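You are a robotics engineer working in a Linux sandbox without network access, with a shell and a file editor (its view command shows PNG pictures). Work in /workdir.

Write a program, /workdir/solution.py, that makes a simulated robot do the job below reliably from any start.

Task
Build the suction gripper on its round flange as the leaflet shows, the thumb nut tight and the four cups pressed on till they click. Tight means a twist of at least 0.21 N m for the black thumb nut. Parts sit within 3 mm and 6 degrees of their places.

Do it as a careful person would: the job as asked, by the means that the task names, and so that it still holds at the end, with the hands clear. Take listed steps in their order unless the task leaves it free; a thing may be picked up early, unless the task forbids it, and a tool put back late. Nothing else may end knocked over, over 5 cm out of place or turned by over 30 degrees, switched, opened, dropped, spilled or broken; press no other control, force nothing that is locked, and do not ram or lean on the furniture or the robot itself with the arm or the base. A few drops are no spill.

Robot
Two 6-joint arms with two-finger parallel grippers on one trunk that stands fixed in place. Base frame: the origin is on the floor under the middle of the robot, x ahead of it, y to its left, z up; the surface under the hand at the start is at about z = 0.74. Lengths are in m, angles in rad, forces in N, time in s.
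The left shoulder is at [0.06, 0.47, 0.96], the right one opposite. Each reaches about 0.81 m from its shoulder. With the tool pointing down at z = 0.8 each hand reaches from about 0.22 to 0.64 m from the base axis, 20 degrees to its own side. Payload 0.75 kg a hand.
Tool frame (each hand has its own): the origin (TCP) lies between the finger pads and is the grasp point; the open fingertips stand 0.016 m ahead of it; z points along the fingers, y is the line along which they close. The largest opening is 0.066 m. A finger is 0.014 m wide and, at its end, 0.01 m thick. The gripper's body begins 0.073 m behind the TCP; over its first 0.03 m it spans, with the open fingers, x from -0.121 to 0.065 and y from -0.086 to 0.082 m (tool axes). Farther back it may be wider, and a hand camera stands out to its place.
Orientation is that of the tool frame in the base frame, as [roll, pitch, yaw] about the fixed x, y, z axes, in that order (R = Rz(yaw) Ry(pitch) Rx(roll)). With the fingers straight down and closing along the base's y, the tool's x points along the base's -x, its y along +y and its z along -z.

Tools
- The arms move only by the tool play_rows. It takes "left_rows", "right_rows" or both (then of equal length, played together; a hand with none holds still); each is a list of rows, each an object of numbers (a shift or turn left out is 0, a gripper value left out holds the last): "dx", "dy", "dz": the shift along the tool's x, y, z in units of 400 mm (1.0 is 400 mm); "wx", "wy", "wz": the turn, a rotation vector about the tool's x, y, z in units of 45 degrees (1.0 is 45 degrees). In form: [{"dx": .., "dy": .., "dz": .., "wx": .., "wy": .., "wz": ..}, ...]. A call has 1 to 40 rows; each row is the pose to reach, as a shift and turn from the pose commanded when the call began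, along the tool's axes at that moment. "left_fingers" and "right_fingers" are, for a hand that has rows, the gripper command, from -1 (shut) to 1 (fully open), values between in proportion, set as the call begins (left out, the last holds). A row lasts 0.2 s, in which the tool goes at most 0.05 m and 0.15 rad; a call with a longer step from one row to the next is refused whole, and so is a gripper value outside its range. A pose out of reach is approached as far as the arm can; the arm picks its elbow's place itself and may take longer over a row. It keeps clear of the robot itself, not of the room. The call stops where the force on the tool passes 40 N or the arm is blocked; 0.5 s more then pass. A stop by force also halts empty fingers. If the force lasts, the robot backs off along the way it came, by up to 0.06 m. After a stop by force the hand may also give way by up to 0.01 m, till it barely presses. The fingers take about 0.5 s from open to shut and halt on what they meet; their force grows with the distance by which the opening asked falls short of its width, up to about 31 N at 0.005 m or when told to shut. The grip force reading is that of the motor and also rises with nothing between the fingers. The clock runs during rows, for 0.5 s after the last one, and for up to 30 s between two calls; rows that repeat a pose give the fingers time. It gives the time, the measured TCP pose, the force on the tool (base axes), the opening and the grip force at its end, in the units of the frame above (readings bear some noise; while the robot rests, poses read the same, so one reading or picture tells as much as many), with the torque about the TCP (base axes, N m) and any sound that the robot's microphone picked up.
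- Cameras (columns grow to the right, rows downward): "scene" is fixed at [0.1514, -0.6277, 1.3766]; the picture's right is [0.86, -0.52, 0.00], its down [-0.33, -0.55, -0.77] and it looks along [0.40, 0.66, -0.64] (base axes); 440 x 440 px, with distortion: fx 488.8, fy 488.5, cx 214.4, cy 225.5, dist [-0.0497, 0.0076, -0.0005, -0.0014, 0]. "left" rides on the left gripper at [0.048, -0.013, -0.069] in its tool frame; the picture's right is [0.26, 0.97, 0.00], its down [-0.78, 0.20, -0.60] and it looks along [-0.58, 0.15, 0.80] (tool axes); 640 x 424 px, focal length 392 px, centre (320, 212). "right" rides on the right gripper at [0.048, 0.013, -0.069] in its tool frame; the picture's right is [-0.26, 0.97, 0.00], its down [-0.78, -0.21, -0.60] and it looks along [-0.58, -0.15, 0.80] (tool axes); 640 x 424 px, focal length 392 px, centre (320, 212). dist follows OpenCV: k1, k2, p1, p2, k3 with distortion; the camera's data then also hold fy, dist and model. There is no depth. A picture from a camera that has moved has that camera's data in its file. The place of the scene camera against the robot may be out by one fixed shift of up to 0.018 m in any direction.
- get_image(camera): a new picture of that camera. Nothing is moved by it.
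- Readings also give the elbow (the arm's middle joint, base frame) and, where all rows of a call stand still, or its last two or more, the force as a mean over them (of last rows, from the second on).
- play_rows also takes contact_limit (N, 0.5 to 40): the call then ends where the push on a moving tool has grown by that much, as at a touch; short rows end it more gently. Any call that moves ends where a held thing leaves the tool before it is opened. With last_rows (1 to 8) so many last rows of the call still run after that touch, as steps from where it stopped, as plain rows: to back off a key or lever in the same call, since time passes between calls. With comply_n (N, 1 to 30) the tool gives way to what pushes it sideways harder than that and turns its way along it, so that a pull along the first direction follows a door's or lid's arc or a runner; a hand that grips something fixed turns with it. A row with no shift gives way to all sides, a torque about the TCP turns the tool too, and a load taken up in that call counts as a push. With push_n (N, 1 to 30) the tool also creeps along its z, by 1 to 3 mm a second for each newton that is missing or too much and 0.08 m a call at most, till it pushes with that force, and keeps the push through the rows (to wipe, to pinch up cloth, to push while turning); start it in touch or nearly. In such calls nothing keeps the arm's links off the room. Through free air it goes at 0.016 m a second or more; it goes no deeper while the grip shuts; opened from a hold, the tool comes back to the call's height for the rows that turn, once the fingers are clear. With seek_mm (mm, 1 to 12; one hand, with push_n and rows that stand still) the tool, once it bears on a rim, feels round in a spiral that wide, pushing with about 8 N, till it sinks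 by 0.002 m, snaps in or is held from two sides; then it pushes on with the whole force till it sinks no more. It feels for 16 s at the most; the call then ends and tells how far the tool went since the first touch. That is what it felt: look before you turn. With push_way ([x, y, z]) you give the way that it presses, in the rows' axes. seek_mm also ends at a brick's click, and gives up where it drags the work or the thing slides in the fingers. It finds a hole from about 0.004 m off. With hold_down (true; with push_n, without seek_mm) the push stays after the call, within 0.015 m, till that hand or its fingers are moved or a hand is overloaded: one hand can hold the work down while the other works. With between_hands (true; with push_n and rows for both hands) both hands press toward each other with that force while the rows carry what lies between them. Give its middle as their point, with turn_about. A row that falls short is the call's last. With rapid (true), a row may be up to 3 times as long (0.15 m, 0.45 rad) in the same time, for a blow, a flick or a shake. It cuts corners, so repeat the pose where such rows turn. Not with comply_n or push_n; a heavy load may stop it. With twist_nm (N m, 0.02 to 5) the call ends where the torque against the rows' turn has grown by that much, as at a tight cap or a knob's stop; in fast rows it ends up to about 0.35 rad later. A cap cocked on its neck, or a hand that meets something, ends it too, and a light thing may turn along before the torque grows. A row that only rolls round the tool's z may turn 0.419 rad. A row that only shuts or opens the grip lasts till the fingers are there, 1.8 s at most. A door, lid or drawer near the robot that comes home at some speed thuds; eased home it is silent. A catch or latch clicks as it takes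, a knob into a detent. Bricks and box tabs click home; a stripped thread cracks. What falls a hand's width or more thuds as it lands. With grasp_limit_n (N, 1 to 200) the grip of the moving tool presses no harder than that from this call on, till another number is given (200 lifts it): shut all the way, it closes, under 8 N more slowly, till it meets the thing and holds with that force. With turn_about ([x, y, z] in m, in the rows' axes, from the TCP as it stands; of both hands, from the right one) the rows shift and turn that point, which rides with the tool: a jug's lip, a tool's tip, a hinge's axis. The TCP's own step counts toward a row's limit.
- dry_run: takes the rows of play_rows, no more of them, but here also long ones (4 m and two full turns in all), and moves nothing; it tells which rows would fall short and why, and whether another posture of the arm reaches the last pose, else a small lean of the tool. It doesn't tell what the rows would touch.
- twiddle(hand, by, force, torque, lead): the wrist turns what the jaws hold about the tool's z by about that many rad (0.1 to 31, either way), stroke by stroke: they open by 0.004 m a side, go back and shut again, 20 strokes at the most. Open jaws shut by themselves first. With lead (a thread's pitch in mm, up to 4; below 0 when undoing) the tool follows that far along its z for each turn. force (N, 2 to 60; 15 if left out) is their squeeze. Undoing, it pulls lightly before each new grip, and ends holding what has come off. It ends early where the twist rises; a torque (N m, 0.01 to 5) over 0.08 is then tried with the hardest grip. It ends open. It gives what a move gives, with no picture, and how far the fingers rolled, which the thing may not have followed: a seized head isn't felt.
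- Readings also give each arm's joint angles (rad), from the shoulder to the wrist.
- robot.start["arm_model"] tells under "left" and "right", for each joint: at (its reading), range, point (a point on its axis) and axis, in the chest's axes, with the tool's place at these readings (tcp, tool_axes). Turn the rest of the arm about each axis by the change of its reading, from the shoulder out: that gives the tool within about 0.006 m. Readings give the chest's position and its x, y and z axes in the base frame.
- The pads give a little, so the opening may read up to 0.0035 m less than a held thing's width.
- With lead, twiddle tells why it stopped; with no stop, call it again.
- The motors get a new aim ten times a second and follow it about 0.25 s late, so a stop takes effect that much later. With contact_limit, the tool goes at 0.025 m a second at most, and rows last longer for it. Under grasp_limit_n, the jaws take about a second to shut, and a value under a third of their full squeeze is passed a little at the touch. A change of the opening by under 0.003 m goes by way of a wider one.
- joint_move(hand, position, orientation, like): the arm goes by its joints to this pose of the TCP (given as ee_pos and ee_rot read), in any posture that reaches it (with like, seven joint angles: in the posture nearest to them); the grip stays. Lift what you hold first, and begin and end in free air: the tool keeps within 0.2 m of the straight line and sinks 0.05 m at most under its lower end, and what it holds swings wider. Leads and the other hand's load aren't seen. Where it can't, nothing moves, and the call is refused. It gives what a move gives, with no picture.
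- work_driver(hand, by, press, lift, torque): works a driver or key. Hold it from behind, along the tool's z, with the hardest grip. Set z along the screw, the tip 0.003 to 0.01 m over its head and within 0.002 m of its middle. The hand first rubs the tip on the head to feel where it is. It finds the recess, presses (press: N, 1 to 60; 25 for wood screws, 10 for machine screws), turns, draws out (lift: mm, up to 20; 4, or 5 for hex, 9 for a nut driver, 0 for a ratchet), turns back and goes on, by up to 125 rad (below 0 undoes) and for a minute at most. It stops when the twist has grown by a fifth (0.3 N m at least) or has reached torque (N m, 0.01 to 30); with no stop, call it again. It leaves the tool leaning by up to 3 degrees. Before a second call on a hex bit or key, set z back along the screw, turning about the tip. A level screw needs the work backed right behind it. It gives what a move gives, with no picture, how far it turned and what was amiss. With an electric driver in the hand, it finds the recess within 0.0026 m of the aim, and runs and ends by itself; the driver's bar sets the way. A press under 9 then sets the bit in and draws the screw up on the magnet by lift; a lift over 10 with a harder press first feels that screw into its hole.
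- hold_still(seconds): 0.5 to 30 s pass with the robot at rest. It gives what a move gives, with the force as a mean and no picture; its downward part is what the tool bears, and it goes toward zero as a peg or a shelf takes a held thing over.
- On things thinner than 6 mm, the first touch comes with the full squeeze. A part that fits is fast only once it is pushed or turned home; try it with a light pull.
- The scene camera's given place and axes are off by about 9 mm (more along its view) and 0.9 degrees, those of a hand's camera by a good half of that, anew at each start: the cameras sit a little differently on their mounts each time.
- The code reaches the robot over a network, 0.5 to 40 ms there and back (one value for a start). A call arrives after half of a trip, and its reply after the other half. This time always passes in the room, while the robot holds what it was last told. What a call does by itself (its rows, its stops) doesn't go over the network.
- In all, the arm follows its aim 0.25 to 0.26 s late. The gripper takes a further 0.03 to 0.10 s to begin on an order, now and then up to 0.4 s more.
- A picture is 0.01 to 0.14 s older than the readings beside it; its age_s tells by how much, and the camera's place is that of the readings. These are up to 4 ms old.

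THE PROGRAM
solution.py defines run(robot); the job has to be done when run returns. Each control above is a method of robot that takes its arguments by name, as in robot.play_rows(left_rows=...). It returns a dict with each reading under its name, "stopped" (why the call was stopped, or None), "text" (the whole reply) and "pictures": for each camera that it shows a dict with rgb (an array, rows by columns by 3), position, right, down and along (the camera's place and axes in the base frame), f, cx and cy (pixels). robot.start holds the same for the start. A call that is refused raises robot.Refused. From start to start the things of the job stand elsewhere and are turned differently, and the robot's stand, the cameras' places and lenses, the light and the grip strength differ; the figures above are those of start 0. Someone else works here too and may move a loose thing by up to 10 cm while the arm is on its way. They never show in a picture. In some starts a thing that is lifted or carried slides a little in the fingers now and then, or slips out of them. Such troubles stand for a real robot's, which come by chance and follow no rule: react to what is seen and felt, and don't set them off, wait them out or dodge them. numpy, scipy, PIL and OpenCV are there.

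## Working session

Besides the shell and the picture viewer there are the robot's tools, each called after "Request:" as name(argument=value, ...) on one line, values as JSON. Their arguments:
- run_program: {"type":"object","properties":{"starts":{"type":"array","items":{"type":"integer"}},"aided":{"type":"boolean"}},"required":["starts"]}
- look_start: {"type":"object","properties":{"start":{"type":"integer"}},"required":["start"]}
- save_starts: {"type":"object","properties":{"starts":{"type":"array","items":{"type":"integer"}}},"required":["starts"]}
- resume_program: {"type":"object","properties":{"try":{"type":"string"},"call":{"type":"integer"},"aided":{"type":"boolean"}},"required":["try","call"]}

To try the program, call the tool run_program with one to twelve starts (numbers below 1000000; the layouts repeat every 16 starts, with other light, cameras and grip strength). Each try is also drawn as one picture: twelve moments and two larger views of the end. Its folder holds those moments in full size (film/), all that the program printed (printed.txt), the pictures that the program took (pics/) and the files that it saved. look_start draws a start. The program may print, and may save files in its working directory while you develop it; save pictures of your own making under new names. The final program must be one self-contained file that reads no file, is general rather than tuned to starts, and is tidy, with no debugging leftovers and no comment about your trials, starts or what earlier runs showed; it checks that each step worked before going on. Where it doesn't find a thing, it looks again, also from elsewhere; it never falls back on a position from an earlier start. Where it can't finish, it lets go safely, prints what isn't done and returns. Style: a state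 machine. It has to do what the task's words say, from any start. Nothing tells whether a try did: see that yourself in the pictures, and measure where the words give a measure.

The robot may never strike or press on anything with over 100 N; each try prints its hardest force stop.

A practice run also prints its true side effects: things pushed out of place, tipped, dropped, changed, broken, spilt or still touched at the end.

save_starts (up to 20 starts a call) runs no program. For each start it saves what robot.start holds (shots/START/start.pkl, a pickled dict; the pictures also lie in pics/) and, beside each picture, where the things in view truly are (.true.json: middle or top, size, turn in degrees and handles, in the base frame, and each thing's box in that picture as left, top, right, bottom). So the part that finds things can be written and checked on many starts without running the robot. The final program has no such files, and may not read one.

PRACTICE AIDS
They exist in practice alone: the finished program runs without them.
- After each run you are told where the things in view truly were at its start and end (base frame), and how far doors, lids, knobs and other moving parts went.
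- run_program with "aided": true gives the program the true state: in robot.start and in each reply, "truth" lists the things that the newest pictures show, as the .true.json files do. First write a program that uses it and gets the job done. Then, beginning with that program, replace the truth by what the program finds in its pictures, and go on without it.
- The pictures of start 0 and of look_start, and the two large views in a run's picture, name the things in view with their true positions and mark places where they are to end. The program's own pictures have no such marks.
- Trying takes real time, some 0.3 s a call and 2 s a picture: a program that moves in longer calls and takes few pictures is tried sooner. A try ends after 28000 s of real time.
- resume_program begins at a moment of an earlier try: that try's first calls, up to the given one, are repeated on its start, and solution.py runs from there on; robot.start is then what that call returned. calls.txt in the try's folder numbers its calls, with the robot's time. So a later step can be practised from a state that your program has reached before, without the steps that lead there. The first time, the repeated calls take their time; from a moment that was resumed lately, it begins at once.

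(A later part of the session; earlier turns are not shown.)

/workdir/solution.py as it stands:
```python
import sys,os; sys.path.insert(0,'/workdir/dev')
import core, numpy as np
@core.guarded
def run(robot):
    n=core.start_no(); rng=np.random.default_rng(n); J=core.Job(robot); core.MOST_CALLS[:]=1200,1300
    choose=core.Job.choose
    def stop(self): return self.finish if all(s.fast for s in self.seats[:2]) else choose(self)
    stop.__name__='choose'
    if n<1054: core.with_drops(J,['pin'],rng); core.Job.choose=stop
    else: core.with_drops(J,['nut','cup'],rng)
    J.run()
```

Request:
run_program(starts=[1054,1055,1051,1052])

```text
start 1054: the program ran to its end; ended at 1679 s after 981 calls; force stops 0; side effects: none; picture: runs/043_start1054/film.png
truly, at the start (base frame, m): gripper flange middle [0.402, 0.155, 0.777], turned -12.0 degrees; dowel pin middle [0.496, 0.157, 0.755], turned -103.0 degrees; dowel pin middle [0.519, 0.106, 0.755], turned -121.0 degrees; red gasket middle [0.285, 0.134, 0.742], turned -55.0 degrees; blue cup frame middle [0.441, 0.313, 0.758], turned -15.0 degrees; thick washer middle [0.292, 0.025, 0.742], turned -159.0 degrees; black thumb nut middle [0.293, -0.143, 0.747], turned -124.0 degrees; orange suction cup middle [0.305, 0.23, 0.754], turned 77.0 degrees; orange suction cup middle [0.355, -0.06, 0.753], turned 34.0 degrees; orange suction cup middle [0.527, 0.066, 0.754], turned 6.0 degrees; wooden parts board middle [0.431, -0.08, 0.749], turned -93.0 degrees; wooden rest block middle [0.325, 0.3, 0.747], turned -90.0 degrees; gripper leaflet middle [0.692, 0.144, 0.873], turned -99.0 degrees
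truly, at the end (base frame, m): gripper flange middle [0.526, 0.193, 0.777], turned 120.0 degrees; dowel pin middle [0.539, 0.17, 0.783], turned 41.0 degrees; dowel pin middle [0.512, 0.217, 0.783], turned -8.0 degrees; red gasket middle [0.525, 0.193, 0.784], turned 120.0 degrees; blue cup frame middle [0.526, 0.194, 0.804], turned 120.0 degrees; black thumb nut middle [0.526, 0.193, 0.809], turned 74.0 degrees; orange suction cup middle [0.527, 0.258, 0.826], turned -80.0 degrees; orange suction cup middle [0.583, 0.163, 0.826], turned 50.0 degrees; orange suction cup middle [0.524, 0.129, 0.826], turned 37.0 degrees; orange suction cup middle [0.469, 0.224, 0.826], turned 42.0 degrees; gripper leaflet middle [0.692, 0.144, 0.873], turned -99.0 degrees; wooden rest block middle [0.325, 0.3, 0.747], turned -90.0 degrees; new element middle [0.395, -0.49, 0.767], turned -90.0 degrees; wooden parts board middle [0.431, -0.08, 0.749], turned -93.0 degrees; clogged element middle [0.435, -0.64, 0.799], turned -90.0 degrees
ERR TimeoutError('dev guard')

start 1055: the program ran to its end; ended at 1267 s after 764 calls; force stops 0; side effects: none; picture: runs/043_start1055/film.png
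truly, at the start (base frame, m): gripper flange middle [0.552, 0.065, 0.777], turned -172.0 degrees; dowel pin middle [0.269, 0.136, 0.755], turned -31.0 degrees; dowel pin middle [0.42, 0.112, 0.755], turned -50.0 degrees; red gasket middle [0.297, -0.019, 0.742], turned -140.0 degrees; blue cup frame middle [0.563, 0.327, 0.758], turned 166.0 degrees; thick washer middle [0.347, -0.187, 0.742], turned 158.0 degrees; black thumb nut middle [0.463, 0.191, 0.747], turned -109.0 degrees; orange suction cup middle [0.369, -0.249, 0.754], turned 161.0 degrees; orange suction cup middle [0.566, -0.096, 0.754], turned -100.0 degrees; orange suction cup middle [0.36, 0.058, 0.754], turned 77.0 degrees; orange suction cup middle [0.482, -0.297, 0.754], turned -180.0 degrees; wooden parts board middle [0.435, -0.125, 0.749], turned -90.0 degrees; wooden rest block middle [0.325, 0.25, 0.747], turned -90.0 degrees; red mushroom head middle [0.345, 0.61, 0.754], turned -90.0 degrees; white fuse middle [0.47, 0.623, 0.765], turned -90.0 degrees
truly, at the end (base frame, m): gripper flange middle [0.4, 0.327, 0.777], turned -178.0 degrees; dowel pin middle [0.373, 0.326, 0.783], turned -43.0 degrees; dowel pin middle [0.427, 0.328, 0.783], turned -17.0 degrees; red gasket middle [0.4, 0.328, 0.784], turned -178.0 degrees; blue cup frame middle [0.4, 0.328, 0.804], turned -178.0 degrees; black thumb nut middle [0.4, 0.327, 0.809], turned 121.0 degrees; orange suction cup middle [0.456, 0.296, 0.826], turned 140.0 degrees; orange suction cup middle [0.347, 0.291, 0.826], turned 67.0 degrees; orange suction cup middle [0.454, 0.364, 0.826], turned 136.0 degrees; orange suction cup middle [0.344, 0.359, 0.826], turned 160.0 degrees; new element middle [0.395, -0.54, 0.767], turned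 -90.0 degrees; wooden rest block middle [0.325, 0.25, 0.747], turned -90.0 degrees; red mushroom head middle [0.345, 0.61, 0.754], turned -90.0 degrees; white fuse middle [0.47, 0.623, 0.765], turned -90.0 degrees; orange lamp lens middle [0.31, 0.68, 0.751], turned -90.0 degrees; grey fuse cap middle [0.38, 0.68, 0.754], turned -90.0 degrees
The suction gripper is built.

start 1051: the program ran to its end; ended at 545 s after 268 calls; force stops 0; side effects: none; picture: runs/043_start1051/film.png
truly, at the start (base frame, m): gripper flange middle [0.239, 0.049, 0.777], turned 83.0 degrees; dowel pin middle [0.282, -0.079, 0.755], turned 68.0 degrees; dowel pin middle [0.454, -0.015, 0.755], turned 128.0 degrees; red gasket middle [0.27, 0.209, 0.752], turned -90.0 degrees; blue cup frame middle [0.409, 0.174, 0.758], turned -69.0 degrees; thick washer middle [0.449, -0.367, 0.742], turned 28.0 degrees; black thumb nut middle [0.557, -0.108, 0.747], turned -29.0 degrees; orange suction cup middle [0.262, -0.238, 0.754], turned -46.0 degrees; orange suction cup middle [0.376, -0.08, 0.754], turned -46.0 degrees; orange suction cup middle [0.409, 0.059, 0.754], turned -171.0 degrees; orange suction cup middle [0.381, 0.001, 0.754], turned 171.0 degrees; wooden parts board middle [0.385, -0.225, 0.749], turned -90.0 degrees; wooden rest block middle [0.238, 0.185, 0.747], turned -110.0 degrees
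truly, at the end (base frame, m): gripper flange middle [0.277, -0.003, 0.777], turned 80.0 degrees; dowel pin middle [0.282, 0.023, 0.783], turned 8.0 degrees; dowel pin middle [0.273, -0.03, 0.783], turned 170.0 degrees; red gasket middle [0.27, 0.209, 0.752], turned -90.0 degrees; blue cup frame middle [0.409, 0.174, 0.758], turned -69.0 degrees; thick washer middle [0.449, -0.367, 0.742], turned 28.0 degrees; black thumb nut middle [0.557, -0.108, 0.747], turned -29.0 degrees; orange suction cup middle [0.262, -0.238, 0.754], turned -46.0 degrees; orange suction cup middle [0.376, -0.08, 0.754], turned -46.0 degrees; orange suction cup middle [0.409, 0.059, 0.754], turned -171.0 degrees; orange suction cup middle [0.381, 0.001, 0.754], turned 171.0 degrees; wooden parts board middle [0.384, -0.224, 0.749], turned -90.0 degrees; clear relay middle [0.495, 0.535, 0.766], turned -90.0 degrees; new element middle [0.345, -0.64, 0.767], turned -90.0 degrees; wooden rest block middle [0.238, 0.185, 0.747], turned -110.0 degrees; dark parts rack middle [0.455, 0.585, 0.75], turned -90.0 degrees
Not done: gasket, frame, washer, nut, cup, cup, cup, cup (None).

start 1052: the program ran to its end; ended at 248 s after 135 calls; force stops 0; side effects: none; picture: runs/043_start1052/film.png
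truly, at the start (base frame, m): gripper flange middle [0.534, 0.337, 0.777], turned 159.0 degrees; dowel pin middle [0.325, -0.157, 0.755], turned -13.0 degrees; dowel pin middle [0.461, -0.058, 0.763], turned -41.0 degrees; red gasket middle [0.415, 0.157, 0.742], turned 38.0 degrees; blue cup frame middle [0.569, 0.182, 0.758], turned 80.0 degrees; thick washer middle [0.307, -0.009, 0.742], turned -151.0 degrees; black thumb nut middle [0.496, 0.052, 0.747], turned -100.0 degrees; orange suction cup middle [0.351, 0.068, 0.754], turned -96.0 degrees; orange suction cup middle [0.437, 0.042, 0.754], turned -35.0 degrees; orange suction cup middle [0.582, 0.023, 0.754], turned -101.0 degrees; orange suction cup middle [0.414, -0.04, 0.762], turned 67.0 degrees; wooden rest block middle [0.375, 0.25, 0.747], turned -90.0 degrees; wooden parts board middle [0.462, -0.12, 0.749], turned -95.0 degrees; red mushroom head middle [0.395, 0.61, 0.754], turned -90.0 degrees; white fuse middle [0.52, 0.623, 0.765], turned -90.0 degrees; clear relay middle [0.595, 0.635, 0.766], turned -90.0 degrees
truly, at the end (base frame, m): gripper flange middle [0.533, 0.337, 0.777], turned 159.0 degrees; dowel pin middle [0.558, 0.328, 0.783], turned -30.0 degrees; dowel pin middle [0.507, 0.347, 0.783], turned -32.0 degrees; red gasket middle [0.415, 0.157, 0.742], turned 38.0 degrees; blue cup frame middle [0.569, 0.182, 0.758], turned 80.0 degrees; black thumb nut middle [0.496, 0.052, 0.747], turned -100.0 degrees; orange suction cup middle [0.437, 0.042, 0.754], turned -35.0 degrees; orange suction cup middle [0.582, 0.023, 0.754], turned -101.0 degrees; orange suction cup middle [0.414, -0.04, 0.762], turned 67.0 degrees; wooden rest block middle [0.375, 0.25, 0.747], turned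 -90.0 degrees; new element middle [0.445, -0.54, 0.767], turned -90.0 degrees; red mushroom head middle [0.395, 0.61, 0.754], turned -90.0 degrees; orange lamp lens middle [0.36, 0.68, 0.751], turned -90.0 degrees; white fuse middle [0.52, 0.623, 0.765], turned -90.0 degrees; clogged element middle [0.485, -0.69, 0.799], turned -90.0 degrees; wooden parts board middle [0.462, -0.12, 0.749], turned -95.0 degrees
Not done: gasket, frame, washer, nut, cup, cup, cup, cup (None).
```

```bash
cd /workdir; grep -E "errand|FORCED|found|slipped|== (give|finish|inspect|press|put_back|turn_over)|CHECK|TIGHT" runs/043_start1054/log.txt | cut -c1-150; tail -25 runs/043_start1054/log.txt | cut -c1-160
```

```text
  errand l pin    (494,154) cost 0.4 take 0.4 lean 0 open 16 slant 0 -> seat
  CHECK [('pin', np.float64(0.5))]
  errand l pin    (516,103) cost 1.3 take 0.8 lean 15 open 16 slant 14 -> seat
  CHECK [('pin', inf)]
  CHECK [('pin', inf)]
   found pin [465.9 125.2 743.9] lean 90
  errand l flange (401,150) cost 12.5 take 0.1 lean 0 open 16 slant 0 -> [525. 190.] 0
  errand l pin    (465,125) cost 14.3 take 0.4 lean 0 open 16 slant 90 -> [375. 100.] 90
   found pin [374.6 102.1 743.9] lean 90
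  errand l pin    (374,102) cost 11.6 take 5.3 lean 45 open 16 slant 45 -> seat
   found pin [328.   40.3 743.9] lean 90
  errand l pin    (328,40) cost 20.0 take 0.2 lean 0 open 16 slant 90 -> [385. 150.] 90
   found pin [383.7 148.5 743.9] lean 90
  errand l pin    (383,148) cost 11.8 take 5.5 lean 45 open 16 slant 45 -> seat
   found pin [383.8 149.2 743.9] lean 90
  errand l pin    (383,149) cost 11.6 take 5.3 lean 45 open 16 slant 45 -> seat
  CHECK [('pin', np.float64(0.2))]
  errand l gasket (282,132) cost 2.9 take 1.8 lean 22 open 16 slant 22 -> seat
  CHECK [('gasket', np.float64(0.9))]
  errand l frame  (439,311) cost 0.6 take 0.1 lean 0 open 15 slant 0 -> seat
  CHECK [('frame', np.float64(0.4))]
  errand l washer (289,23) cost 0.5 take 0.3 lean 7 open 16 slant 7 -> seat
  CHECK [('washer', np.float64(0.2))]
  errand l nut    (289,-145) cost 5.9 take 4.0 lean 29 open 16 slant 29 -> seat
  FORCED DROP nut [460. 104. 873.]
  slipped F [-3.9  2.9 -0.1] M [ 0.05 -0.07  0.03] w 0.0 g 20
   found nut [459.8 104.1 747.6] lean 0
  errand l nut    (459,104) cost 0.9 take 0.7 lean 7 open 16 slant 7 -> seat
  CHECK [('nut', np.float64(7.5))]
  errand none
  TIGHT 0.32 0.17254436333428202
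  errand l cup    (302,228) cost 0.1 take 0.1 lean 0 open 16 slant 0 -> seat
  FORCED DROP cup [302. 230. 799.]
  slipped F [-0.7  0.  -1.6] M [-0.05 -0.1  -0.03] w 0.0 g 20
   found cup [308.1 248.  753.2] lean 70
  errand l cup    (308,247) cost 5.1 take 2.2 lean 32 open 16 slant 37 -> seat
  CHECK [('cup', np.float64(0.1))]
  errand l cup    (525,63) cost 5.3 take 4.3 lean 22 open 6 slant 22 -> seat
  CHECK [('cup', np.float64(-0.3))]
  errand r cup    (494,-263) cost 3.1 take 0.0 lean 0 open 16 slant 0 -> [305.   0.] 0
  errand l cup    (304,0) cost 1.1 take 0.5 lean 15 open 16 slant 14 -> seat
  CHECK [('cup', np.float64(-0.2))]
  errand r cup    (352,-62) cost 26.3 take 0.9 lean 11 open 16 slant 59 -> [305.   0.] 100
   found cup [300.6   7.4 753.1] lean 70
  errand r cup    (300,7) cost 15.2 take 3.9 lean 40 open 16 slant 29 -> [305.   0.] 0
  errand l cup    (303,0) cost 2.3 take 1.1 lean 22 open 16 slant 22 -> seat
    ~~~~~~~~~~~^^^^^^^^^^^^^^^^^^^^^^^^^^^^^^^^^^^^^^^^^^^^^^^^^^^^^^^^^^^^^^^
                None if self.hold is not None else WIDEST)
                ^^^^^^^^^^^^^^^^^^^^^^^^^^^^^^^^^^^^^^^^^^
  File "/workdir/src/k_job.py", line 108, in travel
    return self.fly(arm, T, opening)
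           ~~~~~~~~^^^^^^^^^^^^^^^^^
  File "/workdir/src/k_job.py", line 89, in fly
    arrived = arm.move(*self.planner.way(arm, T, clearance + (25 if arm.load else 0)), opening=opening)
  File "/workdir/src/f_arm.py", line 175, in move
    return self.heave(path[1:]) if self.load else self.follow(path[1:], **options)
                                                  ~~~~~~~~~~~^^^^^^^^^^^^^^^^^^^^^
  File "/workdir/src/f_arm.py", line 164, in follow
    if not self.play(aims + aims[-1:], **options):
           ~~~~~~~~~^^^^^^^^^^^^^^^^^^^^^^^^^^^^^
  File "/workdir/dev/core.py", line 140, in play
    if job.hold is None or arm is not job.arm or job.thing.kind not in kinds: left[0]=None; return plain(arm,path,opening,**o)
                                                                                                   ~~~~~^^^^^^^^^^^^^^^^^^^^^^
  File "/workdir/src/f_arm.py", line 114, in play
    self.reply = self.listen(self.robot.play_rows(**{self.side + "_rows": rows}, **options))
                             ~~~~~~~~~~~~~~~~~~~~^^^^^^^^^^^^^^^^^^^^^^^^^^^^^^^^^^^^^^^^^^
  File "/workdir/dev/core.py", line 60, in call
    if s.n>MOST_CALLS[0] or time.time()-s.t0>MOST_CALLS[1]: raise TimeoutError('dev guard')
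                                                            ^^^^^^^^^^^^^^^^^^^^^^^^^^^^^^^
TimeoutError: dev guard
```

```bash
cd /workdir; grep -v "snap\|refit\|so far\|heave" runs/043_start1054/log.txt | cut -c1-170 | awk '/errand l pin    \(516,103\)/{p=1} p{print; n++} n>75{exit}'; echo ......; grep -v "snap\|refit\|so far\|heave" runs/043_start1054/log.txt | cut -c1-170 | awk '/errand l pin    \(374,102\)/{p=1} p{print; n++} n>22{exit}'; echo ......; grep -v "snap\|refit\|so far\|heave" runs/043_start1054/log.txt | cut -c1-170 | awk '/errand l pin    \(383,148\)/{p=1} p{print; n++} n>22{exit}'
```

```text
  errand l pin    (516,103) cost 1.3 take 0.8 lean 15 open 16 slant 14 -> seat
== approach 73 t 154
  seen True [-0.1  0.3  0. ] sup 0.53
  seen True [ 0.  -0.5  0.1] sup 0.56
== grasp 77 t 162
    down 10 [0.7 1.3 0.5] fz 0.8
    down 3 [0.4 2.2 1.1] fz 1.1
    down 0 [-0.   0.6 -0. ] fz 0.4
  shut [2.7 0.7 4.6] F [-3.9  2.3 -0.2] M [-0.05 -0.09 -0.03] w 7.1 g 26
== lift 82 t 167
  in hand [ 3.582 -0.121 -1.857  0.003 -0.047 -0.001] w 7.1
== aim 85 t 170
== align 85 t 170
  in hand [ 3.551 -0.143 -1.675  0.003 -0.04  -0.001] w 7.1
  flange True [0.02  0.276 0.113 0.003] sup 0.81
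  in hand [ 3.563 -0.129 -1.737  0.004 -0.038 -0.001] w 7.1
  flange True [-0.018 -0.277  0.189 -0.001] sup 0.71
== hover 89 t 176
    down 6 [-0.6 -0.3  0. ] fz -0.6
    down 4 [ 1.4  0.4 -1. ] fz 2.9
    down 2.5 [0.9 0.2 0.5] fz 0.1
    down 2 [ 0.9 -0.2  1.2] fz 3.6
    down 2 [ 0.9 -0.2  1.1] fz 6.8
    down 2 [ 1.  -0.2  1.1] fz 6.7
== insert 96 t 183
  step 0 [ 1.1 -0.2 17.1] F [-0.6  2.1  8. ] M [0.08 0.11 0.04] w 7.1 g 26 
  step 1 [ 2.4 -0.7 16.8] F [-3.8  4.5  7.2] M [ 0.03 -0.03  0.  ] w 7.1 g 25 
  step 2 [ 2.2 -0.8 16.6] F [-2.5  2.6 10.2] M [0.2  0.09 0.  ] w 7.1 g 24 
  step 3 [ 2.  -1.2 16.4] F [-1.6  1.  10.1] M [0.12 0.15 0.06] w 7.1 g 25 
  step 4 [ 0.3 -0.6 16.2] F [-2.6  1.9 10. ] M [0.03 0.08 0.03] w 7.1 g 25 
== judge 101 t 196
  in hand [ 3.958 -0.018 -2.155 -0.003  0.074  0.001] w 7.1
  flange True [-0.179  0.141  0.125  0.001] sup 0.70
  off [-2.8 -0.7 16.5]
== draw_out 102 t 196
== align 104 t 199
  in hand [ 1.624  0.254  0.899  0.001 -0.018 -0.   ] w 7.1
  flange True [-0.149  0.001  0.063 -0.002] sup 0.77
  in hand [ 1.813  0.361  0.726 -0.004  0.008  0.001] w 7.1
  flange True [-0.096  0.061  0.142 -0.   ] sup 0.72
== hover 108 t 202
    down 6 [-0.4 -1.5 -1.4] fz 0.3
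    down 4 [-0.5  0.5 -0.5] fz 0.3
    down 2.5 [-0.7 -1.4  0.1] fz 0.6
    down 2 [ 0.1 -0.3  0.5] fz 0.8
== insert 113 t 207
  step 0 [ 1.4 -0.4 15.7] F [-1.1  1.8  2.1] M [0.07 0.09 0.06] w 7.1 g 26 
  step 0 [ 0.8  0.9 14.4] F [0.1 0.2 0.7] M [-0.13 -0.05  0.01] w 7.1 g 25 
  step 0 [ 0.3  1.  13.7] F [-1.6  2.9  3.1] M [ 0.01 -0.04  0.  ] w 7.1 g 26 
  step 0 [ 0.5  0.7 13.6] F [-2.2  3.6  6.2] M [0.14 0.05 0.02] w 7.1 g 25 
  step 1 [ 2.1  0.8 13.8] F [-0.6 -0.3  6.6] M [0.11 0.09 0.01] w 7.1 g 25 
  step 2 [ 2.9  0.4 13.8] F [-1.   1.9  5.9] M [0.14 0.09 0.03] w 7.1 g 25 
  step 3 [ 2.9 -0.  13.8] F [-1.2  0.6  4.9] M [0.09 0.14 0.02] w 7.1 g 25 
  step 4 [-0.3 -2.2 10.4] F [-2.8  1.1  1.4] M [-0.01  0.    0.02] w 7.1 g 25 
  step 0 [-0.1  0.3  7.9] F [-2.   1.1  1.1] M [0.13 0.05 0.03] w 7.1 g 24 
  step 0 [-0.1  0.4  4.7] F [-1.4  2.   1.4] M [0.13 0.05 0.04] w 7.1 g 25 
  step 0 [0.  0.4 3.2] F [-2.6  3.7  3.2] M [0.16 0.09 0.03] w 7.1 g 25 
  step 0 [0.2 0.6 1.6] F [-3.1  4.4  4.6] M [ 0.14  0.06 -0.01] w 7.1 g 25 
== judge 125 t 227
  in hand [ 1.889  0.359  0.923 -0.001  0.089  0.   ] w 7.1
  flange True [ 3.156  0.619  0.008 -0.001] sup 0.62
  off [-4.3 -0.5  1.5]
== draw_out 126 t 227
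== align 128 t 230
  in hand [ 1.761  0.298  0.579 -0.001 -0.007  0.001] w 7.1
  flange True [-0.578 -0.761  0.044 -0.016] sup 0.78
  in hand [ 1.929  0.366  0.885 -0.003  0.093  0.001] w 7.1
  flange True [-0.007  0.199  0.06  -0.002] sup 0.74
== hover 132 t 234
    down 6 [ 1.4 -0.1  0.6] fz 2.3
    down 4 [-1.5  0.1 -0.6] fz 0.0
    down 2.5 [-0.4  0.1 -0.2] fz 1.2
== insert 136 t 238
  step 0 [-0.1  0.4 13.3] F [-1.2  0.9  1.7] M [0.05 0.05 0.06] w 7.1 g 25 
  step 0 [ 0.4  0.3 13.2] F [-3.6  5.6  5.8] M [-0.03 -0.06 -0.07] w 7.1 g 26 
  step 1 [ 1.9  0.7 13.3] F [-1.2  0.9  4.8] M [-0.13 -0.07 -0.03] w 7.1 g 24 
......
  errand l pin    (374,102) cost 11.6 take 5.3 lean 45 open 16 slant 45 -> seat
== approach 278 t 455
  seen True [-0.8  0.9 -0. ] sup 0.38
  seen False [0. 0. 0.] sup -0.01
== find 282 t 470
   found pin [328.   40.3 743.9] lean 90
== choose 289 t 490
  errand l pin    (328,40) cost 20.0 take 0.2 lean 0 open 16 slant 90 -> [385. 150.] 90
== approach 289 t 490
  seen True [-0.   1.4 -0. ] sup 0.43
  seen True [-1.4 -0.2 -0. ] sup 0.36
== grasp 294 t 513
    down 10 [ 0.6  0.5 -0.5] fz 0.9
    down 3 [0.1 0.3 0.2] fz 1.7
    down 0 [-1.1  0.1 -0.1] fz 4.3
  shut [0.5 0.3 0.2] F [ 0.9 -1.4  0. ] M [0.08 0.04 0.03] w 6.8 g 25
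== lift 299 t 519
  in hand [-0.36   0.05   0.695 -0.     0.057 -0.002] w 6.8
== aim 302 t 521
== set_down 302 t 521
  in hand [-0.312  0.019  0.946 -0.     0.04  -0.   ] w 6.8
    down 30 [ 1.1 -0.3  0.8] fz 0.6
    down 21 [0.1 0.9 1.6] fz 1.6
......
  errand l pin    (383,148) cost 11.8 take 5.5 lean 45 open 16 slant 45 -> seat
== approach 322 t 554
  seen False [0. 0. 0.] sup 0.21
== find 324 t 569
   found pin [383.8 149.2 743.9] lean 90
== choose 331 t 590
  errand l pin    (383,149) cost 11.6 take 5.3 lean 45 open 16 slant 45 -> seat
== approach 331 t 590
  seen True [-2.2  1.2 -0. ] sup 0.41
  seen True [ 1.2 -0.   0.1] sup 0.40
== grasp 335 t 605
    down 10 [ 0.5  0.6 -2.4] fz 1.7
    down 3 [ 0.5  0.1 -0.1] fz 1.9
    down 0 [-0.  -0.7  0.3] fz 2.0
  shut [ 0.2 -0.5  0.1] F [-0.2  0.3  0.4] M [-0.03  0.07 -0.06] w 6.8 g 25
== lift 340 t 611
  in hand [-1.934  0.059  2.125  0.     0.041  0.   ] w 6.8
== aim 343 t 613
== align 343 t 613
  in hand [-1.93   0.045  2.241 -0.     0.031 -0.   ] w 6.8
  flange True [-1.073  0.074  0.01   0.001] sup 0.79
  in hand [-1.991  0.023  2.254  0.     0.026  0.   ] w 6.8
  flange True [ 0.01   0.23  -0.124  0.002] sup 0.80
```

```bash
cd /workdir; cp -r src src_044; python3 dev/build.py /workdir/solution.py; cp solution.py built_044.py; grep -n "dev\b\|log(\|open(\|pickle\|FORCE\|truth" solution.py; python3 -c "
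import ast;ast.parse(open('/workdir/solution.py').read())
import importlib.util as u; s=u.spec_from_file_location('s','/workdir/solution.py'); m=u.module_from_spec(s); s.loader.exec_module(m); print(m.run)"; ls runs | grep -E "start(169|17[0-9]|18[0-9]|19[0-9])$"
```

```text
unused: []
undefined: set()
2619 lines
383:    return np.log(rgb[..., ::2] / rgb[..., 1:2])
<function run at 0x7f3c3a102ca0>
```

Request:
run_program(starts=[169,170,171,172,173,174,175,176,177,178,179,180])

```text
start 169: the program ran to its end; ended at 1298 s after 819 calls; force stops 0; side effects: none; picture: runs/044_start169/film.png
truly, at the start (base frame, m): gripper flange middle [0.389, -0.047, 0.777], turned -91.0 degrees; dowel pin middle [0.526, -0.408, 0.755], turned 162.0 degrees; dowel pin middle [0.326, 0.048, 0.755], turned -141.0 degrees; red gasket middle [0.397, 0.056, 0.742], turned -160.0 degrees; blue cup frame middle [0.533, 0.03, 0.758], turned -165.0 degrees; thick washer middle [0.279, -0.183, 0.742], turned -116.0 degrees; black thumb nut middle [0.286, -0.102, 0.747], turned 81.0 degrees; orange suction cup middle [0.297, -0.011, 0.754], turned -141.0 degrees; orange suction cup middle [0.575, -0.155, 0.754], turned 12.0 degrees; orange suction cup middle [0.317, -0.316, 0.754], turned -43.0 degrees; orange suction cup middle [0.586, -0.245, 0.754], turned 120.0 degrees; wooden rest block middle [0.325, 0.1, 0.747], turned -90.0 degrees; wooden parts board middle [0.435, -0.275, 0.749], turned -90.0 degrees
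truly, at the end (base frame, m): gripper flange middle [0.441, 0.171, 0.777], turned -55.0 degrees; dowel pin middle [0.456, 0.149, 0.783], turned -111.0 degrees; dowel pin middle [0.425, 0.193, 0.783], turned -111.0 degrees; red gasket middle [0.441, 0.172, 0.784], turned 126.0 degrees; blue cup frame middle [0.441, 0.171, 0.804], turned 126.0 degrees; black thumb nut middle [0.441, 0.171, 0.809], turned -24.0 degrees; orange suction cup middle [0.381, 0.195, 0.826], turned 78.0 degrees; orange suction cup middle [0.5, 0.147, 0.826], turned 81.0 degrees; orange suction cup middle [0.436, 0.235, 0.826], turned 53.0 degrees; orange suction cup middle [0.446, 0.106, 0.826], turned -165.0 degrees; wooden parts board middle [0.435, -0.275, 0.749], turned -90.0 degrees; clear relay middle [0.545, 0.485, 0.766], turned -90.0 degrees; dark parts rack middle [0.505, 0.535, 0.75], turned -90.0 degrees; new element middle [0.395, -0.69, 0.767], turned -90.0 degrees; wooden rest block middle [0.325, 0.1, 0.747], turned -90.0 degrees
The suction gripper is built.

start 170: the program ran to its end; ended at 1192 s after 666 calls; force stops 0; side effects: none; picture: runs/044_start170/film.png
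truly, at the start (base frame, m): gripper flange middle [0.372, 0.171, 0.777], turned -179.0 degrees; dowel pin middle [0.481, -0.029, 0.763], turned -157.0 degrees; dowel pin middle [0.428, -0.194, 0.763], turned -172.0 degrees; red gasket middle [0.381, 0.386, 0.742], turned -58.0 degrees; blue cup frame middle [0.543, 0.352, 0.758], turned 141.0 degrees; thick washer middle [0.379, 0.084, 0.742], turned 113.0 degrees; black thumb nut middle [0.292, -0.178, 0.747], turned -37.0 degrees; orange suction cup middle [0.384, 0.283, 0.754], turned 175.0 degrees; orange suction cup middle [0.28, -0.032, 0.754], turned 71.0 degrees; orange suction cup middle [0.297, 0.082, 0.754], turned 14.0 degrees; orange suction cup middle [0.545, 0.125, 0.754], turned -74.0 degrees; wooden rest block middle [0.325, 0.3, 0.747], turned -90.0 degrees; wooden parts board middle [0.421, -0.099, 0.749], turned -91.0 degrees; gripper leaflet middle [0.771, 0.13, 0.873], turned -83.0 degrees
truly, at the end (base frame, m): gripper flange middle [0.366, 0.17, 0.777], turned 123.0 degrees; dowel pin middle [0.351, 0.192, 0.783], turned -137.0 degrees; dowel pin middle [0.38, 0.147, 0.783], turned -13.0 degrees; red gasket middle [0.365, 0.169, 0.784], turned 123.0 degrees; blue cup frame middle [0.365, 0.169, 0.804], turned -58.0 degrees; black thumb nut middle [0.366, 0.17, 0.809], turned 176.0 degrees; orange suction cup middle [0.365, 0.234, 0.826], turned -24.0 degrees; orange suction cup middle [0.366, 0.105, 0.826], turned 15.0 degrees; orange suction cup middle [0.307, 0.198, 0.826], turned -63.0 degrees; orange suction cup middle [0.423, 0.141, 0.826], turned -37.0 degrees; new element middle [0.395, -0.49, 0.767], turned -90.0 degrees; wooden rest block middle [0.325, 0.3, 0.747], turned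 -90.0 degrees; clogged element middle [0.435, -0.64, 0.799], turned -90.0 degrees; red mushroom head middle [0.345, 0.66, 0.754], turned -90.0 degrees; white fuse middle [0.47, 0.673, 0.765], turned -90.0 degrees; wooden parts board middle [0.421, -0.099, 0.749], turned -91.0 degrees
The suction gripper is built.

start 171: the program ran to its end; ended at 1261 s after 711 calls; force stops 0; side effects: none; picture: runs/044_start171/film.png
truly, at the start (base frame, m): gripper flange middle [0.239, 0.049, 0.777], turned 83.0 degrees; dowel pin middle [0.282, -0.079, 0.755], turned 68.0 degrees; dowel pin middle [0.454, -0.015, 0.755], turned 128.0 degrees; red gasket middle [0.27, 0.209, 0.752], turned -90.0 degrees; blue cup frame middle [0.409, 0.174, 0.758], turned -69.0 degrees; thick washer middle [0.449, -0.367, 0.742], turned 28.0 degrees; black thumb nut middle [0.557, -0.108, 0.747], turned -29.0 degrees; orange suction cup middle [0.262, -0.238, 0.754], turned -46.0 degrees; orange suction cup middle [0.376, -0.08, 0.754], turned -46.0 degrees; orange suction cup middle [0.409, 0.059, 0.754], turned -171.0 degrees; orange suction cup middle [0.381, 0.001, 0.754], turned 171.0 degrees; wooden rest block middle [0.238, 0.185, 0.747], turned -110.0 degrees; wooden parts board middle [0.385, -0.225, 0.749], turned -90.0 degrees; gripper leaflet middle [0.716, 0.014, 0.873], turned -89.0 degrees; clear relay middle [0.495, 0.535, 0.766], turned -90.0 degrees
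truly, at the end (base frame, m): gripper flange middle [0.292, 0.009, 0.777], turned 147.0 degrees; dowel pin middle [0.27, 0.024, 0.783], turned -118.0 degrees; dowel pin middle [0.315, -0.006, 0.783], turned 78.0 degrees; red gasket middle [0.292, 0.01, 0.784], turned -34.0 degrees; blue cup frame middle [0.294, 0.01, 0.804], turned 146.0 degrees; black thumb nut middle [0.292, 0.009, 0.809], turned -49.0 degrees; orange suction cup middle [0.229, 0.012, 0.826], turned 149.0 degrees; orange suction cup middle [0.321, -0.049, 0.826], turned 112.0 degrees; orange suction cup middle [0.267, 0.068, 0.826], turned 54.0 degrees; orange suction cup middle [0.358, 0.008, 0.826], turned -79.0 degrees; wooden parts board middle [0.385, -0.225, 0.749], turned -90.0 degrees; wooden rest block middle [0.238, 0.185, 0.747], turned -110.0 degrees; new element middle [0.345, -0.64, 0.767], turned -90.0 degrees; dark parts rack middle [0.455, 0.585, 0.75], turned -90.0 degrees; clear relay middle [0.495, 0.585, 0.766], turned -90.0 degrees
The suction gripper is built.

start 172: the program ran to its end; ended at 1044 s after 606 calls; force stops 0; side effects: none; picture: runs/044_start172/film.png
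truly, at the start (base frame, m): gripper flange middle [0.534, 0.337, 0.777], turned 159.0 degrees; dowel pin middle [0.325, -0.157, 0.755], turned -13.0 degrees; dowel pin middle [0.461, -0.058, 0.763], turned -41.0 degrees; red gasket middle [0.415, 0.157, 0.742], turned 38.0 degrees; blue cup frame middle [0.569, 0.182, 0.758], turned 80.0 degrees; thick washer middle [0.307, -0.009, 0.742], turned -151.0 degrees; black thumb nut middle [0.496, 0.052, 0.747], turned -100.0 degrees; orange suction cup middle [0.351, 0.068, 0.754], turned -96.0 degrees; orange suction cup middle [0.437, 0.042, 0.754], turned -35.0 degrees; orange suction cup middle [0.582, 0.023, 0.754], turned -101.0 degrees; orange suction cup middle [0.414, -0.04, 0.762], turned 67.0 degrees; wooden rest block middle [0.375, 0.25, 0.747], turned -90.0 degrees; wooden parts board middle [0.462, -0.12, 0.749], turned -95.0 degrees; red mushroom head middle [0.395, 0.61, 0.754], turned -90.0 degrees; white fuse middle [0.52, 0.623, 0.765], turned -90.0 degrees; clear relay middle [0.595, 0.635, 0.766], turned -90.0 degrees
truly, at the end (base frame, m): gripper flange middle [0.533, 0.338, 0.777], turned 99.0 degrees; dowel pin middle [0.537, 0.312, 0.783], turned -160.0 degrees; dowel pin middle [0.529, 0.365, 0.783], turned -105.0 degrees; red gasket middle [0.534, 0.338, 0.784], turned 98.0 degrees; blue cup frame middle [0.533, 0.338, 0.804], turned 98.0 degrees; black thumb nut middle [0.533, 0.338, 0.809], turned 121.0 degrees; orange suction cup middle [0.507, 0.279, 0.826], turned -157.0 degrees; orange suction cup middle [0.559, 0.398, 0.826], turned 72.0 degrees; orange suction cup middle [0.574, 0.289, 0.826], turned -105.0 degrees; orange suction cup middle [0.491, 0.388, 0.826], turned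 9.0 degrees; wooden rest block middle [0.375, 0.25, 0.747], turned -90.0 degrees; new element middle [0.445, -0.54, 0.767], turned -90.0 degrees; red mushroom head middle [0.395, 0.61, 0.754], turned -90.0 degrees; orange lamp lens middle [0.36, 0.68, 0.751], turned -90.0 degrees; white fuse middle [0.52, 0.623, 0.765], turned -90.0 degrees; grey fuse cap middle [0.43, 0.68, 0.754], turned -90.0 degrees
The suction gripper is built.

start 173: the program ran to its end; ended at 1381 s after 847 calls; force stops 0; side effects: none; picture: runs/044_start173/film.png
truly, at the start (base frame, m): gripper flange middle [0.455, -0.01, 0.777], turned -90.0 degrees; dowel pin middle [0.362, -0.074, 0.755], turned -78.0 degrees; dowel pin middle [0.579, -0.095, 0.755], turned -23.0 degrees; red gasket middle [0.347, 0.014, 0.742], turned -15.0 degrees; blue cup frame middle [0.489, 0.165, 0.758], turned 84.0 degrees; thick washer middle [0.49, -0.09, 0.742], turned -93.0 degrees; black thumb nut middle [0.309, -0.287, 0.747], turned -99.0 degrees; orange suction cup middle [0.559, -0.027, 0.754], turned -152.0 degrees; orange suction cup middle [0.457, -0.306, 0.762], turned -41.0 degrees; orange suction cup middle [0.572, -0.332, 0.754], turned -98.0 degrees; orange suction cup middle [0.596, -0.244, 0.754], turned -129.0 degrees; wooden parts board middle [0.447, -0.243, 0.749], turned -104.0 degrees; wooden rest block middle [0.375, 0.15, 0.747], turned -90.0 degrees
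truly, at the end (base frame, m): gripper flange middle [0.38, 0.236, 0.777], turned -23.0 degrees; dowel pin middle [0.355, 0.247, 0.783], turned -34.0 degrees; dowel pin middle [0.404, 0.226, 0.783], turned 78.0 degrees; red gasket middle [0.38, 0.235, 0.784], turned 157.0 degrees; blue cup frame middle [0.379, 0.236, 0.804], turned -23.0 degrees; black thumb nut middle [0.38, 0.236, 0.809], turned 68.0 degrees; orange suction cup middle [0.442, 0.246, 0.826], turned -135.0 degrees; orange suction cup middle [0.315, 0.226, 0.826], turned 112.0 degrees; orange suction cup middle [0.341, 0.288, 0.826], turned -172.0 degrees; orange suction cup middle [0.416, 0.183, 0.826], turned 168.0 degrees; orange lamp lens middle [0.36, 0.58, 0.751], turned -90.0 degrees; wooden parts board middle [0.447, -0.243, 0.749], turned -104.0 degrees; white fuse middle [0.52, 0.523, 0.765], turned -90.0 degrees; white fuse middle [0.52, 0.563, 0.765], turned -90.0 degrees; new element middle [0.445, -0.64, 0.767], turned -90.0 degrees; wooden rest block middle [0.375, 0.15, 0.747], turned -90.0 degrees
The suction gripper is built.

start 174: the program ran to its end; ended at 1101 s after 631 calls; force stops 0; side effects: none; picture: runs/044_start174/film.png
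truly, at the start (base frame, m): gripper flange middle [0.402, 0.155, 0.777], turned -12.0 degrees; dowel pin middle [0.496, 0.157, 0.755], turned -103.0 degrees; dowel pin middle [0.519, 0.106, 0.755], turned -121.0 degrees; red gasket middle [0.285, 0.134, 0.742], turned -55.0 degrees; blue cup frame middle [0.442, 0.313, 0.758], turned -15.0 degrees; thick washer middle [0.292, 0.025, 0.742], turned -159.0 degrees; black thumb nut middle [0.293, -0.143, 0.747], turned -124.0 degrees; orange suction cup middle [0.305, 0.23, 0.754], turned 77.0 degrees; orange suction cup middle [0.355, -0.06, 0.753], turned 34.0 degrees; orange suction cup middle [0.498, -0.261, 0.754], turned 136.0 degrees; orange suction cup middle [0.527, 0.066, 0.754], turned 6.0 degrees; wooden parts board middle [0.431, -0.08, 0.749], turned -93.0 degrees; wooden rest block middle [0.325, 0.3, 0.747], turned -90.0 degrees; gripper leaflet middle [0.692, 0.143, 0.873], turned -99.0 degrees
truly, at the end (base frame, m): gripper flange middle [0.399, 0.157, 0.777], turned -51.0 degrees; dowel pin middle [0.382, 0.177, 0.783], turned -73.0 degrees; dowel pin middle [0.416, 0.136, 0.783], turned -107.0 degrees; red gasket middle [0.399, 0.158, 0.784], turned 129.0 degrees; blue cup frame middle [0.399, 0.156, 0.804], turned -51.0 degrees; black thumb nut middle [0.399, 0.157, 0.809], turned 125.0 degrees; orange suction cup middle [0.338, 0.177, 0.826], turned 77.0 degrees; orange suction cup middle [0.391, 0.22, 0.826], turned 68.0 degrees; orange suction cup middle [0.407, 0.092, 0.826], turned 105.0 degrees; orange suction cup middle [0.46, 0.134, 0.826], turned 167.0 degrees; new element middle [0.395, -0.49, 0.767], turned -90.0 degrees; wooden rest block middle [0.325, 0.3, 0.747], turned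 -90.0 degrees; clogged element middle [0.435, -0.64, 0.799], turned -90.0 degrees; white fuse middle [0.47, 0.673, 0.765], turned -90.0 degrees; white fuse middle [0.47, 0.713, 0.765], turned -90.0 degrees; wooden parts board middle [0.431, -0.08, 0.749], turned -93.0 degrees
The suction gripper is built.

start 175: the program ran to its end; ended at 1246 s after 761 calls; force stops 0; side effects: none; picture: runs/044_start175/film.png
truly, at the start (base frame, m): gripper flange middle [0.552, 0.065, 0.777], turned -172.0 degrees; dowel pin middle [0.269, 0.136, 0.755], turned -31.0 degrees; dowel pin middle [0.42, 0.112, 0.755], turned -50.0 degrees; red gasket middle [0.297, -0.019, 0.742], turned -140.0 degrees; blue cup frame middle [0.563, 0.327, 0.758], turned 166.0 degrees; thick washer middle [0.347, -0.187, 0.742], turned 158.0 degrees; black thumb nut middle [0.463, 0.191, 0.747], turned -109.0 degrees; orange suction cup middle [0.369, -0.249, 0.754], turned 161.0 degrees; orange suction cup middle [0.566, -0.096, 0.754], turned -100.0 degrees; orange suction cup middle [0.36, 0.058, 0.754], turned 77.0 degrees; orange suction cup middle [0.482, -0.297, 0.754], turned -180.0 degrees; wooden rest block middle [0.325, 0.25, 0.747], turned -90.0 degrees; wooden parts board middle [0.435, -0.125, 0.749], turned -90.0 degrees
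truly, at the end (base frame, m): gripper flange middle [0.399, 0.327, 0.777], turned -172.0 degrees; dowel pin middle [0.372, 0.323, 0.783], turned 132.0 degrees; dowel pin middle [0.425, 0.33, 0.783], turned 118.0 degrees; red gasket middle [0.398, 0.326, 0.784], turned -172.0 degrees; blue cup frame middle [0.398, 0.326, 0.804], turned -172.0 degrees; black thumb nut middle [0.399, 0.327, 0.809], turned 119.0 degrees; orange suction cup middle [0.457, 0.3, 0.826], turned -68.0 degrees; orange suction cup middle [0.348, 0.285, 0.826], turned 65.0 degrees; orange suction cup middle [0.448, 0.367, 0.826], turned 135.0 degrees; orange suction cup middle [0.339, 0.352, 0.826], turned 165.0 degrees; new element middle [0.395, -0.54, 0.767], turned -90.0 degrees; wooden rest block middle [0.325, 0.25, 0.747], turned -90.0 degrees; red mushroom head middle [0.345, 0.61, 0.754], turned -90.0 degrees; white fuse middle [0.47, 0.623, 0.765], turned -90.0 degrees; orange lamp lens middle [0.31, 0.68, 0.751], turned -90.0 degrees; grey fuse cap middle [0.38, 0.68, 0.754], turned -90.0 degrees
The suction gripper is built.

start 176: the program ran to its end; ended at 1177 s after 719 calls; force stops 0; side effects: none; picture: runs/044_start176/film.png
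truly, at the start (base frame, m): gripper flange middle [0.464, 0.042, 0.777], turned -102.0 degrees; dowel pin middle [0.417, -0.292, 0.755], turned -21.0 degrees; dowel pin middle [0.367, 0.148, 0.755], turned -88.0 degrees; red gasket middle [0.277, -0.048, 0.742], turned 83.0 degrees; blue cup frame middle [0.497, 0.248, 0.758], turned 140.0 degrees; thick washer middle [0.314, -0.261, 0.742], turned 4.0 degrees; black thumb nut middle [0.361, 0.089, 0.747], turned 141.0 degrees; orange suction cup middle [0.292, -0.131, 0.754], turned 72.0 degrees; orange suction cup middle [0.632, -0.184, 0.754], turned 180.0 degrees; orange suction cup middle [0.315, -0.192, 0.754], turned -63.0 degrees; orange suction cup middle [0.364, -0.026, 0.754], turned -50.0 degrees; wooden rest block middle [0.325, 0.2, 0.747], turned -90.0 degrees; wooden parts board middle [0.435, -0.175, 0.749], turned -90.0 degrees; gripper leaflet middle [0.782, 0.098, 0.873], turned -95.0 degrees
truly, at the end (base frame, m): gripper flange middle [0.456, 0.12, 0.777], turned -135.0 degrees; dowel pin middle [0.437, 0.101, 0.783], turned -112.0 degrees; red gasket middle [0.456, 0.119, 0.784], turned 46.0 degrees; blue cup frame middle [0.455, 0.12, 0.804], turned 46.0 degrees; black thumb nut middle [0.456, 0.12, 0.809], turned 151.0 degrees; orange suction cup middle [0.47, 0.183, 0.826], turned 53.0 degrees; orange suction cup middle [0.518, 0.135, 0.826], turned -50.0 degrees; orange suction cup middle [0.441, 0.057, 0.826], turned -152.0 degrees; orange suction cup middle [0.393, 0.104, 0.826], turned -105.0 degrees; new element middle [0.395, -0.59, 0.767], turned -90.0 degrees; wooden rest block middle [0.325, 0.2, 0.747], turned -90.0 degrees; white fuse middle [0.47, 0.573, 0.765],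 turned -90.0 degrees; wooden parts board middle [0.435, -0.175, 0.749], turned -90.0 degrees; clear relay middle [0.545, 0.585, 0.766], turned -90.0 degrees; dark parts rack middle [0.505, 0.635, 0.75], turned -90.0 degrees; clogged element middle [0.435, -0.74, 0.799], turned -90.0 degrees
The suction gripper is built.

start 177: the program ran to its end; ended at 1113 s after 662 calls; force stops 0; side effects: none; picture: runs/044_start177/film.png
truly, at the start (base frame, m): gripper flange middle [0.35, 0.138, 0.777], turned -151.0 degrees; dowel pin middle [0.28, -0.025, 0.755], turned 33.0 degrees; dowel pin middle [0.425, -0.236, 0.755], turned -7.0 degrees; red gasket middle [0.534, 0.171, 0.751], turned 33.0 degrees; blue cup frame middle [0.465, 0.301, 0.758], turned -169.0 degrees; thick washer middle [0.372, -0.191, 0.742], turned 148.0 degrees; black thumb nut middle [0.507, 0.142, 0.747], turned -157.0 degrees; orange suction cup middle [0.314, -0.148, 0.754], turned 121.0 degrees; orange suction cup middle [0.54, 0.031, 0.754], turned 135.0 degrees; orange suction cup middle [0.454, 0.099, 0.754], turned 86.0 degrees; orange suction cup middle [0.563, -0.147, 0.754], turned 167.0 degrees; wooden rest block middle [0.325, 0.3, 0.747], turned -90.0 degrees; wooden parts board middle [0.435, -0.075, 0.749], turned -90.0 degrees
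truly, at the end (base frame, m): gripper flange middle [0.351, 0.136, 0.777], turned 170.0 degrees; dowel pin middle [0.324, 0.141, 0.783], turned -38.0 degrees; dowel pin middle [0.378, 0.132, 0.783], turned 3.0 degrees; red gasket middle [0.352, 0.137, 0.784], turned -9.0 degrees; blue cup frame middle [0.352, 0.136, 0.804], turned 170.0 degrees; black thumb nut middle [0.351, 0.136, 0.809], turned 176.0 degrees; orange suction cup middle [0.292, 0.112, 0.826], turned 49.0 degrees; orange suction cup middle [0.4, 0.093, 0.826], turned 82.0 degrees; orange suction cup middle [0.412, 0.16, 0.826], turned 103.0 degrees; orange suction cup middle [0.303, 0.179, 0.826], turned 118.0 degrees; new element middle [0.395, -0.49, 0.767], turned -90.0 degrees; wooden rest block middle [0.325, 0.3, 0.747], turned -90.0 degrees; clogged element middle [0.435, -0.64, 0.799], turned -90.0 degrees; white fuse middle [0.47, 0.713, 0.765], turned -90.0 degrees; wooden parts board middle [0.435, -0.075, 0.749], turned -90.0 degrees
The suction gripper is built.

start 178: the program ran to its end; ended at 1014 s after 598 calls; force stops 0; side effects: none; picture: runs/044_start178/film.png
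truly, at the start (base frame, m): gripper flange middle [0.368, 0.046, 0.777], turned 32.0 degrees; dowel pin middle [0.247, 0.043, 0.755], turned -23.0 degrees; dowel pin middle [0.332, 0.138, 0.755], turned 18.0 degrees; red gasket middle [0.306, 0.281, 0.742], turned 72.0 degrees; blue cup frame middle [0.473, 0.257, 0.758], turned 18.0 degrees; thick washer middle [0.518, 0.087, 0.742], turned -165.0 degrees; black thumb nut middle [0.293, -0.271, 0.747], turned -96.0 degrees; orange suction cup middle [0.372, -0.347, 0.754], turned -77.0 degrees; orange suction cup middle [0.449, -0.332, 0.754], turned 84.0 degrees; orange suction cup middle [0.553, -0.181, 0.754], turned 131.0 degrees; orange suction cup middle [0.54, 0.03, 0.754], turned -111.0 degrees; wooden parts board middle [0.435, -0.175, 0.749], turned -90.0 degrees; wooden rest block middle [0.325, 0.2, 0.747], turned -90.0 degrees; gripper leaflet middle [0.708, -0.004, 0.873], turned -94.0 degrees
truly, at the end (base frame, m): gripper flange middle [0.359, 0.047, 0.777], turned -25.0 degrees; dowel pin middle [0.384, 0.035, 0.783], turned -31.0 degrees; dowel pin middle [0.335, 0.058, 0.783], turned -117.0 degrees; red gasket middle [0.358, 0.047, 0.784], turned 155.0 degrees; blue cup frame middle [0.359, 0.047, 0.804], turned 155.0 degrees; black thumb nut middle [0.359, 0.047, 0.809], turned 75.0 degrees; orange suction cup middle [0.394, -0.007, 0.826], turned -173.0 degrees; orange suction cup middle [0.294, 0.04, 0.826], turned -28.0 degrees; orange suction cup middle [0.323, 0.101, 0.826], turned -129.0 degrees; orange suction cup middle [0.423, 0.054, 0.826], turned -157.0 degrees; new element middle [0.395, -0.59, 0.767], turned -90.0 degrees; wooden rest block middle [0.325, 0.2, 0.747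], turned -90.0 degrees; wooden parts board middle [0.435, -0.175, 0.749], turned -90.0 degrees; dark parts rack middle [0.505, 0.635, 0.75], turned -90.0 degrees; clogged element middle [0.435, -0.74, 0.799], turned -90.0 degrees
The suction gripper is built.

start 179: the program ran to its end; ended at 1135 s after 687 calls; force stops 0; side effects: none; picture: runs/044_start179/film.png
truly, at the start (base frame, m): gripper flange middle [0.404, 0.001, 0.777], turned -177.0 degrees; dowel pin middle [0.382, -0.104, 0.755], turned -137.0 degrees; dowel pin middle [0.589, -0.25, 0.755], turned 22.0 degrees; red gasket middle [0.338, 0.144, 0.751], turned -100.0 degrees; blue cup frame middle [0.503, 0.241, 0.758], turned -11.0 degrees; thick washer middle [0.402, -0.246, 0.742], turned 174.0 degrees; black thumb nut middle [0.533, -0.062, 0.747], turned 109.0 degrees; orange suction cup middle [0.439, 0.111, 0.754], turned -55.0 degrees; orange suction cup middle [0.541, 0.001, 0.754], turned -153.0 degrees; orange suction cup middle [0.511, 0.118, 0.754], turned 31.0 degrees; orange suction cup middle [0.338, -0.172, 0.754], turned -159.0 degrees; wooden parts board middle [0.485, -0.225, 0.749], turned -90.0 degrees; wooden rest block middle [0.371, 0.15, 0.747], turned -88.0 degrees; gripper leaflet middle [0.795, -0.147, 0.873], turned -108.0 degrees
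truly, at the end (base frame, m): gripper flange middle [0.357, 0.028, 0.777], turned 35.0 degrees; dowel pin middle [0.335, 0.013, 0.783], turned 162.0 degrees; red gasket middle [0.357, 0.029, 0.784], turned -144.0 degrees; blue cup frame middle [0.357, 0.029, 0.804], turned -145.0 degrees; black thumb nut middle [0.357, 0.028, 0.809], turned 46.0 degrees; orange suction cup middle [0.383, 0.088, 0.826], turned 142.0 degrees; orange suction cup middle [0.422, 0.032, 0.826], turned -118.0 degrees; orange suction cup middle [0.292, 0.026, 0.826], turned -37.0 degrees; orange suction cup middle [0.331, -0.03, 0.826], turned 117.0 degrees; wooden parts board middle [0.485, -0.225, 0.749], turned -90.0 degrees; new element middle [0.445, -0.64, 0.767], turned -90.0 degrees; wooden rest block middle [0.376, 0.147, 0.747], turned -89.0 degrees; dark parts rack middle [0.555, 0.585, 0.75], turned -90.0 degrees
The suction gripper is built.

start 180: the program ran to its end; ended at 1091 s after 646 calls; force stops 0; side effects: none; picture: runs/044_start180/film.png
truly, at the start (base frame, m): gripper flange middle [0.382, -0.002, 0.777], turned -90.0 degrees; dowel pin middle [0.279, -0.249, 0.755], turned 175.0 degrees; dowel pin middle [0.46, 0.083, 0.755], turned 147.0 degrees; red gasket middle [0.596, -0.042, 0.742], turned 72.0 degrees; blue cup frame middle [0.513, 0.212, 0.758], turned 95.0 degrees; thick washer middle [0.322, -0.148, 0.742], turned 133.0 degrees; black thumb nut middle [0.34, -0.221, 0.747], turned -171.0 degrees; orange suction cup middle [0.414, 0.126, 0.754], turned -110.0 degrees; orange suction cup middle [0.594, -0.143, 0.754], turned -93.0 degrees; orange suction cup middle [0.348, 0.104, 0.754], turned 27.0 degrees; orange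 suction cup middle [0.62, -0.233, 0.754], turned -93.0 degrees; wooden parts board middle [0.435, -0.175, 0.749], turned -90.0 degrees; wooden rest block middle [0.325, 0.2, 0.747], turned -90.0 degrees
truly, at the end (base frame, m): gripper flange middle [0.317, -0.005, 0.777], turned -161.0 degrees; dowel pin middle [0.292, -0.013, 0.783], turned 22.0 degrees; red gasket middle [0.318, -0.005, 0.784], turned 19.0 degrees; blue cup frame middle [0.317, -0.004, 0.804], turned -161.0 degrees; black thumb nut middle [0.317, -0.005, 0.809], turned -17.0 degrees; orange suction cup middle [0.358, 0.046, 0.826], turned 164.0 degrees; orange suction cup middle [0.38, -0.018, 0.826], turned -94.0 degrees; orange suction cup middle [0.254, 0.011, 0.826], turned -12.0 degrees; orange suction cup middle [0.276, -0.054, 0.826], turned 14.0 degrees; new element middle [0.395, -0.59, 0.767], turned -90.0 degrees; wooden rest block middle [0.325, 0.2, 0.747], turned -90.0 degrees; wooden parts board middle [0.435, -0.175, 0.749], turned -90.0 degrees; clogged element middle [0.435, -0.74, 0.799], turned -90.0 degrees
The suction gripper is built.
```

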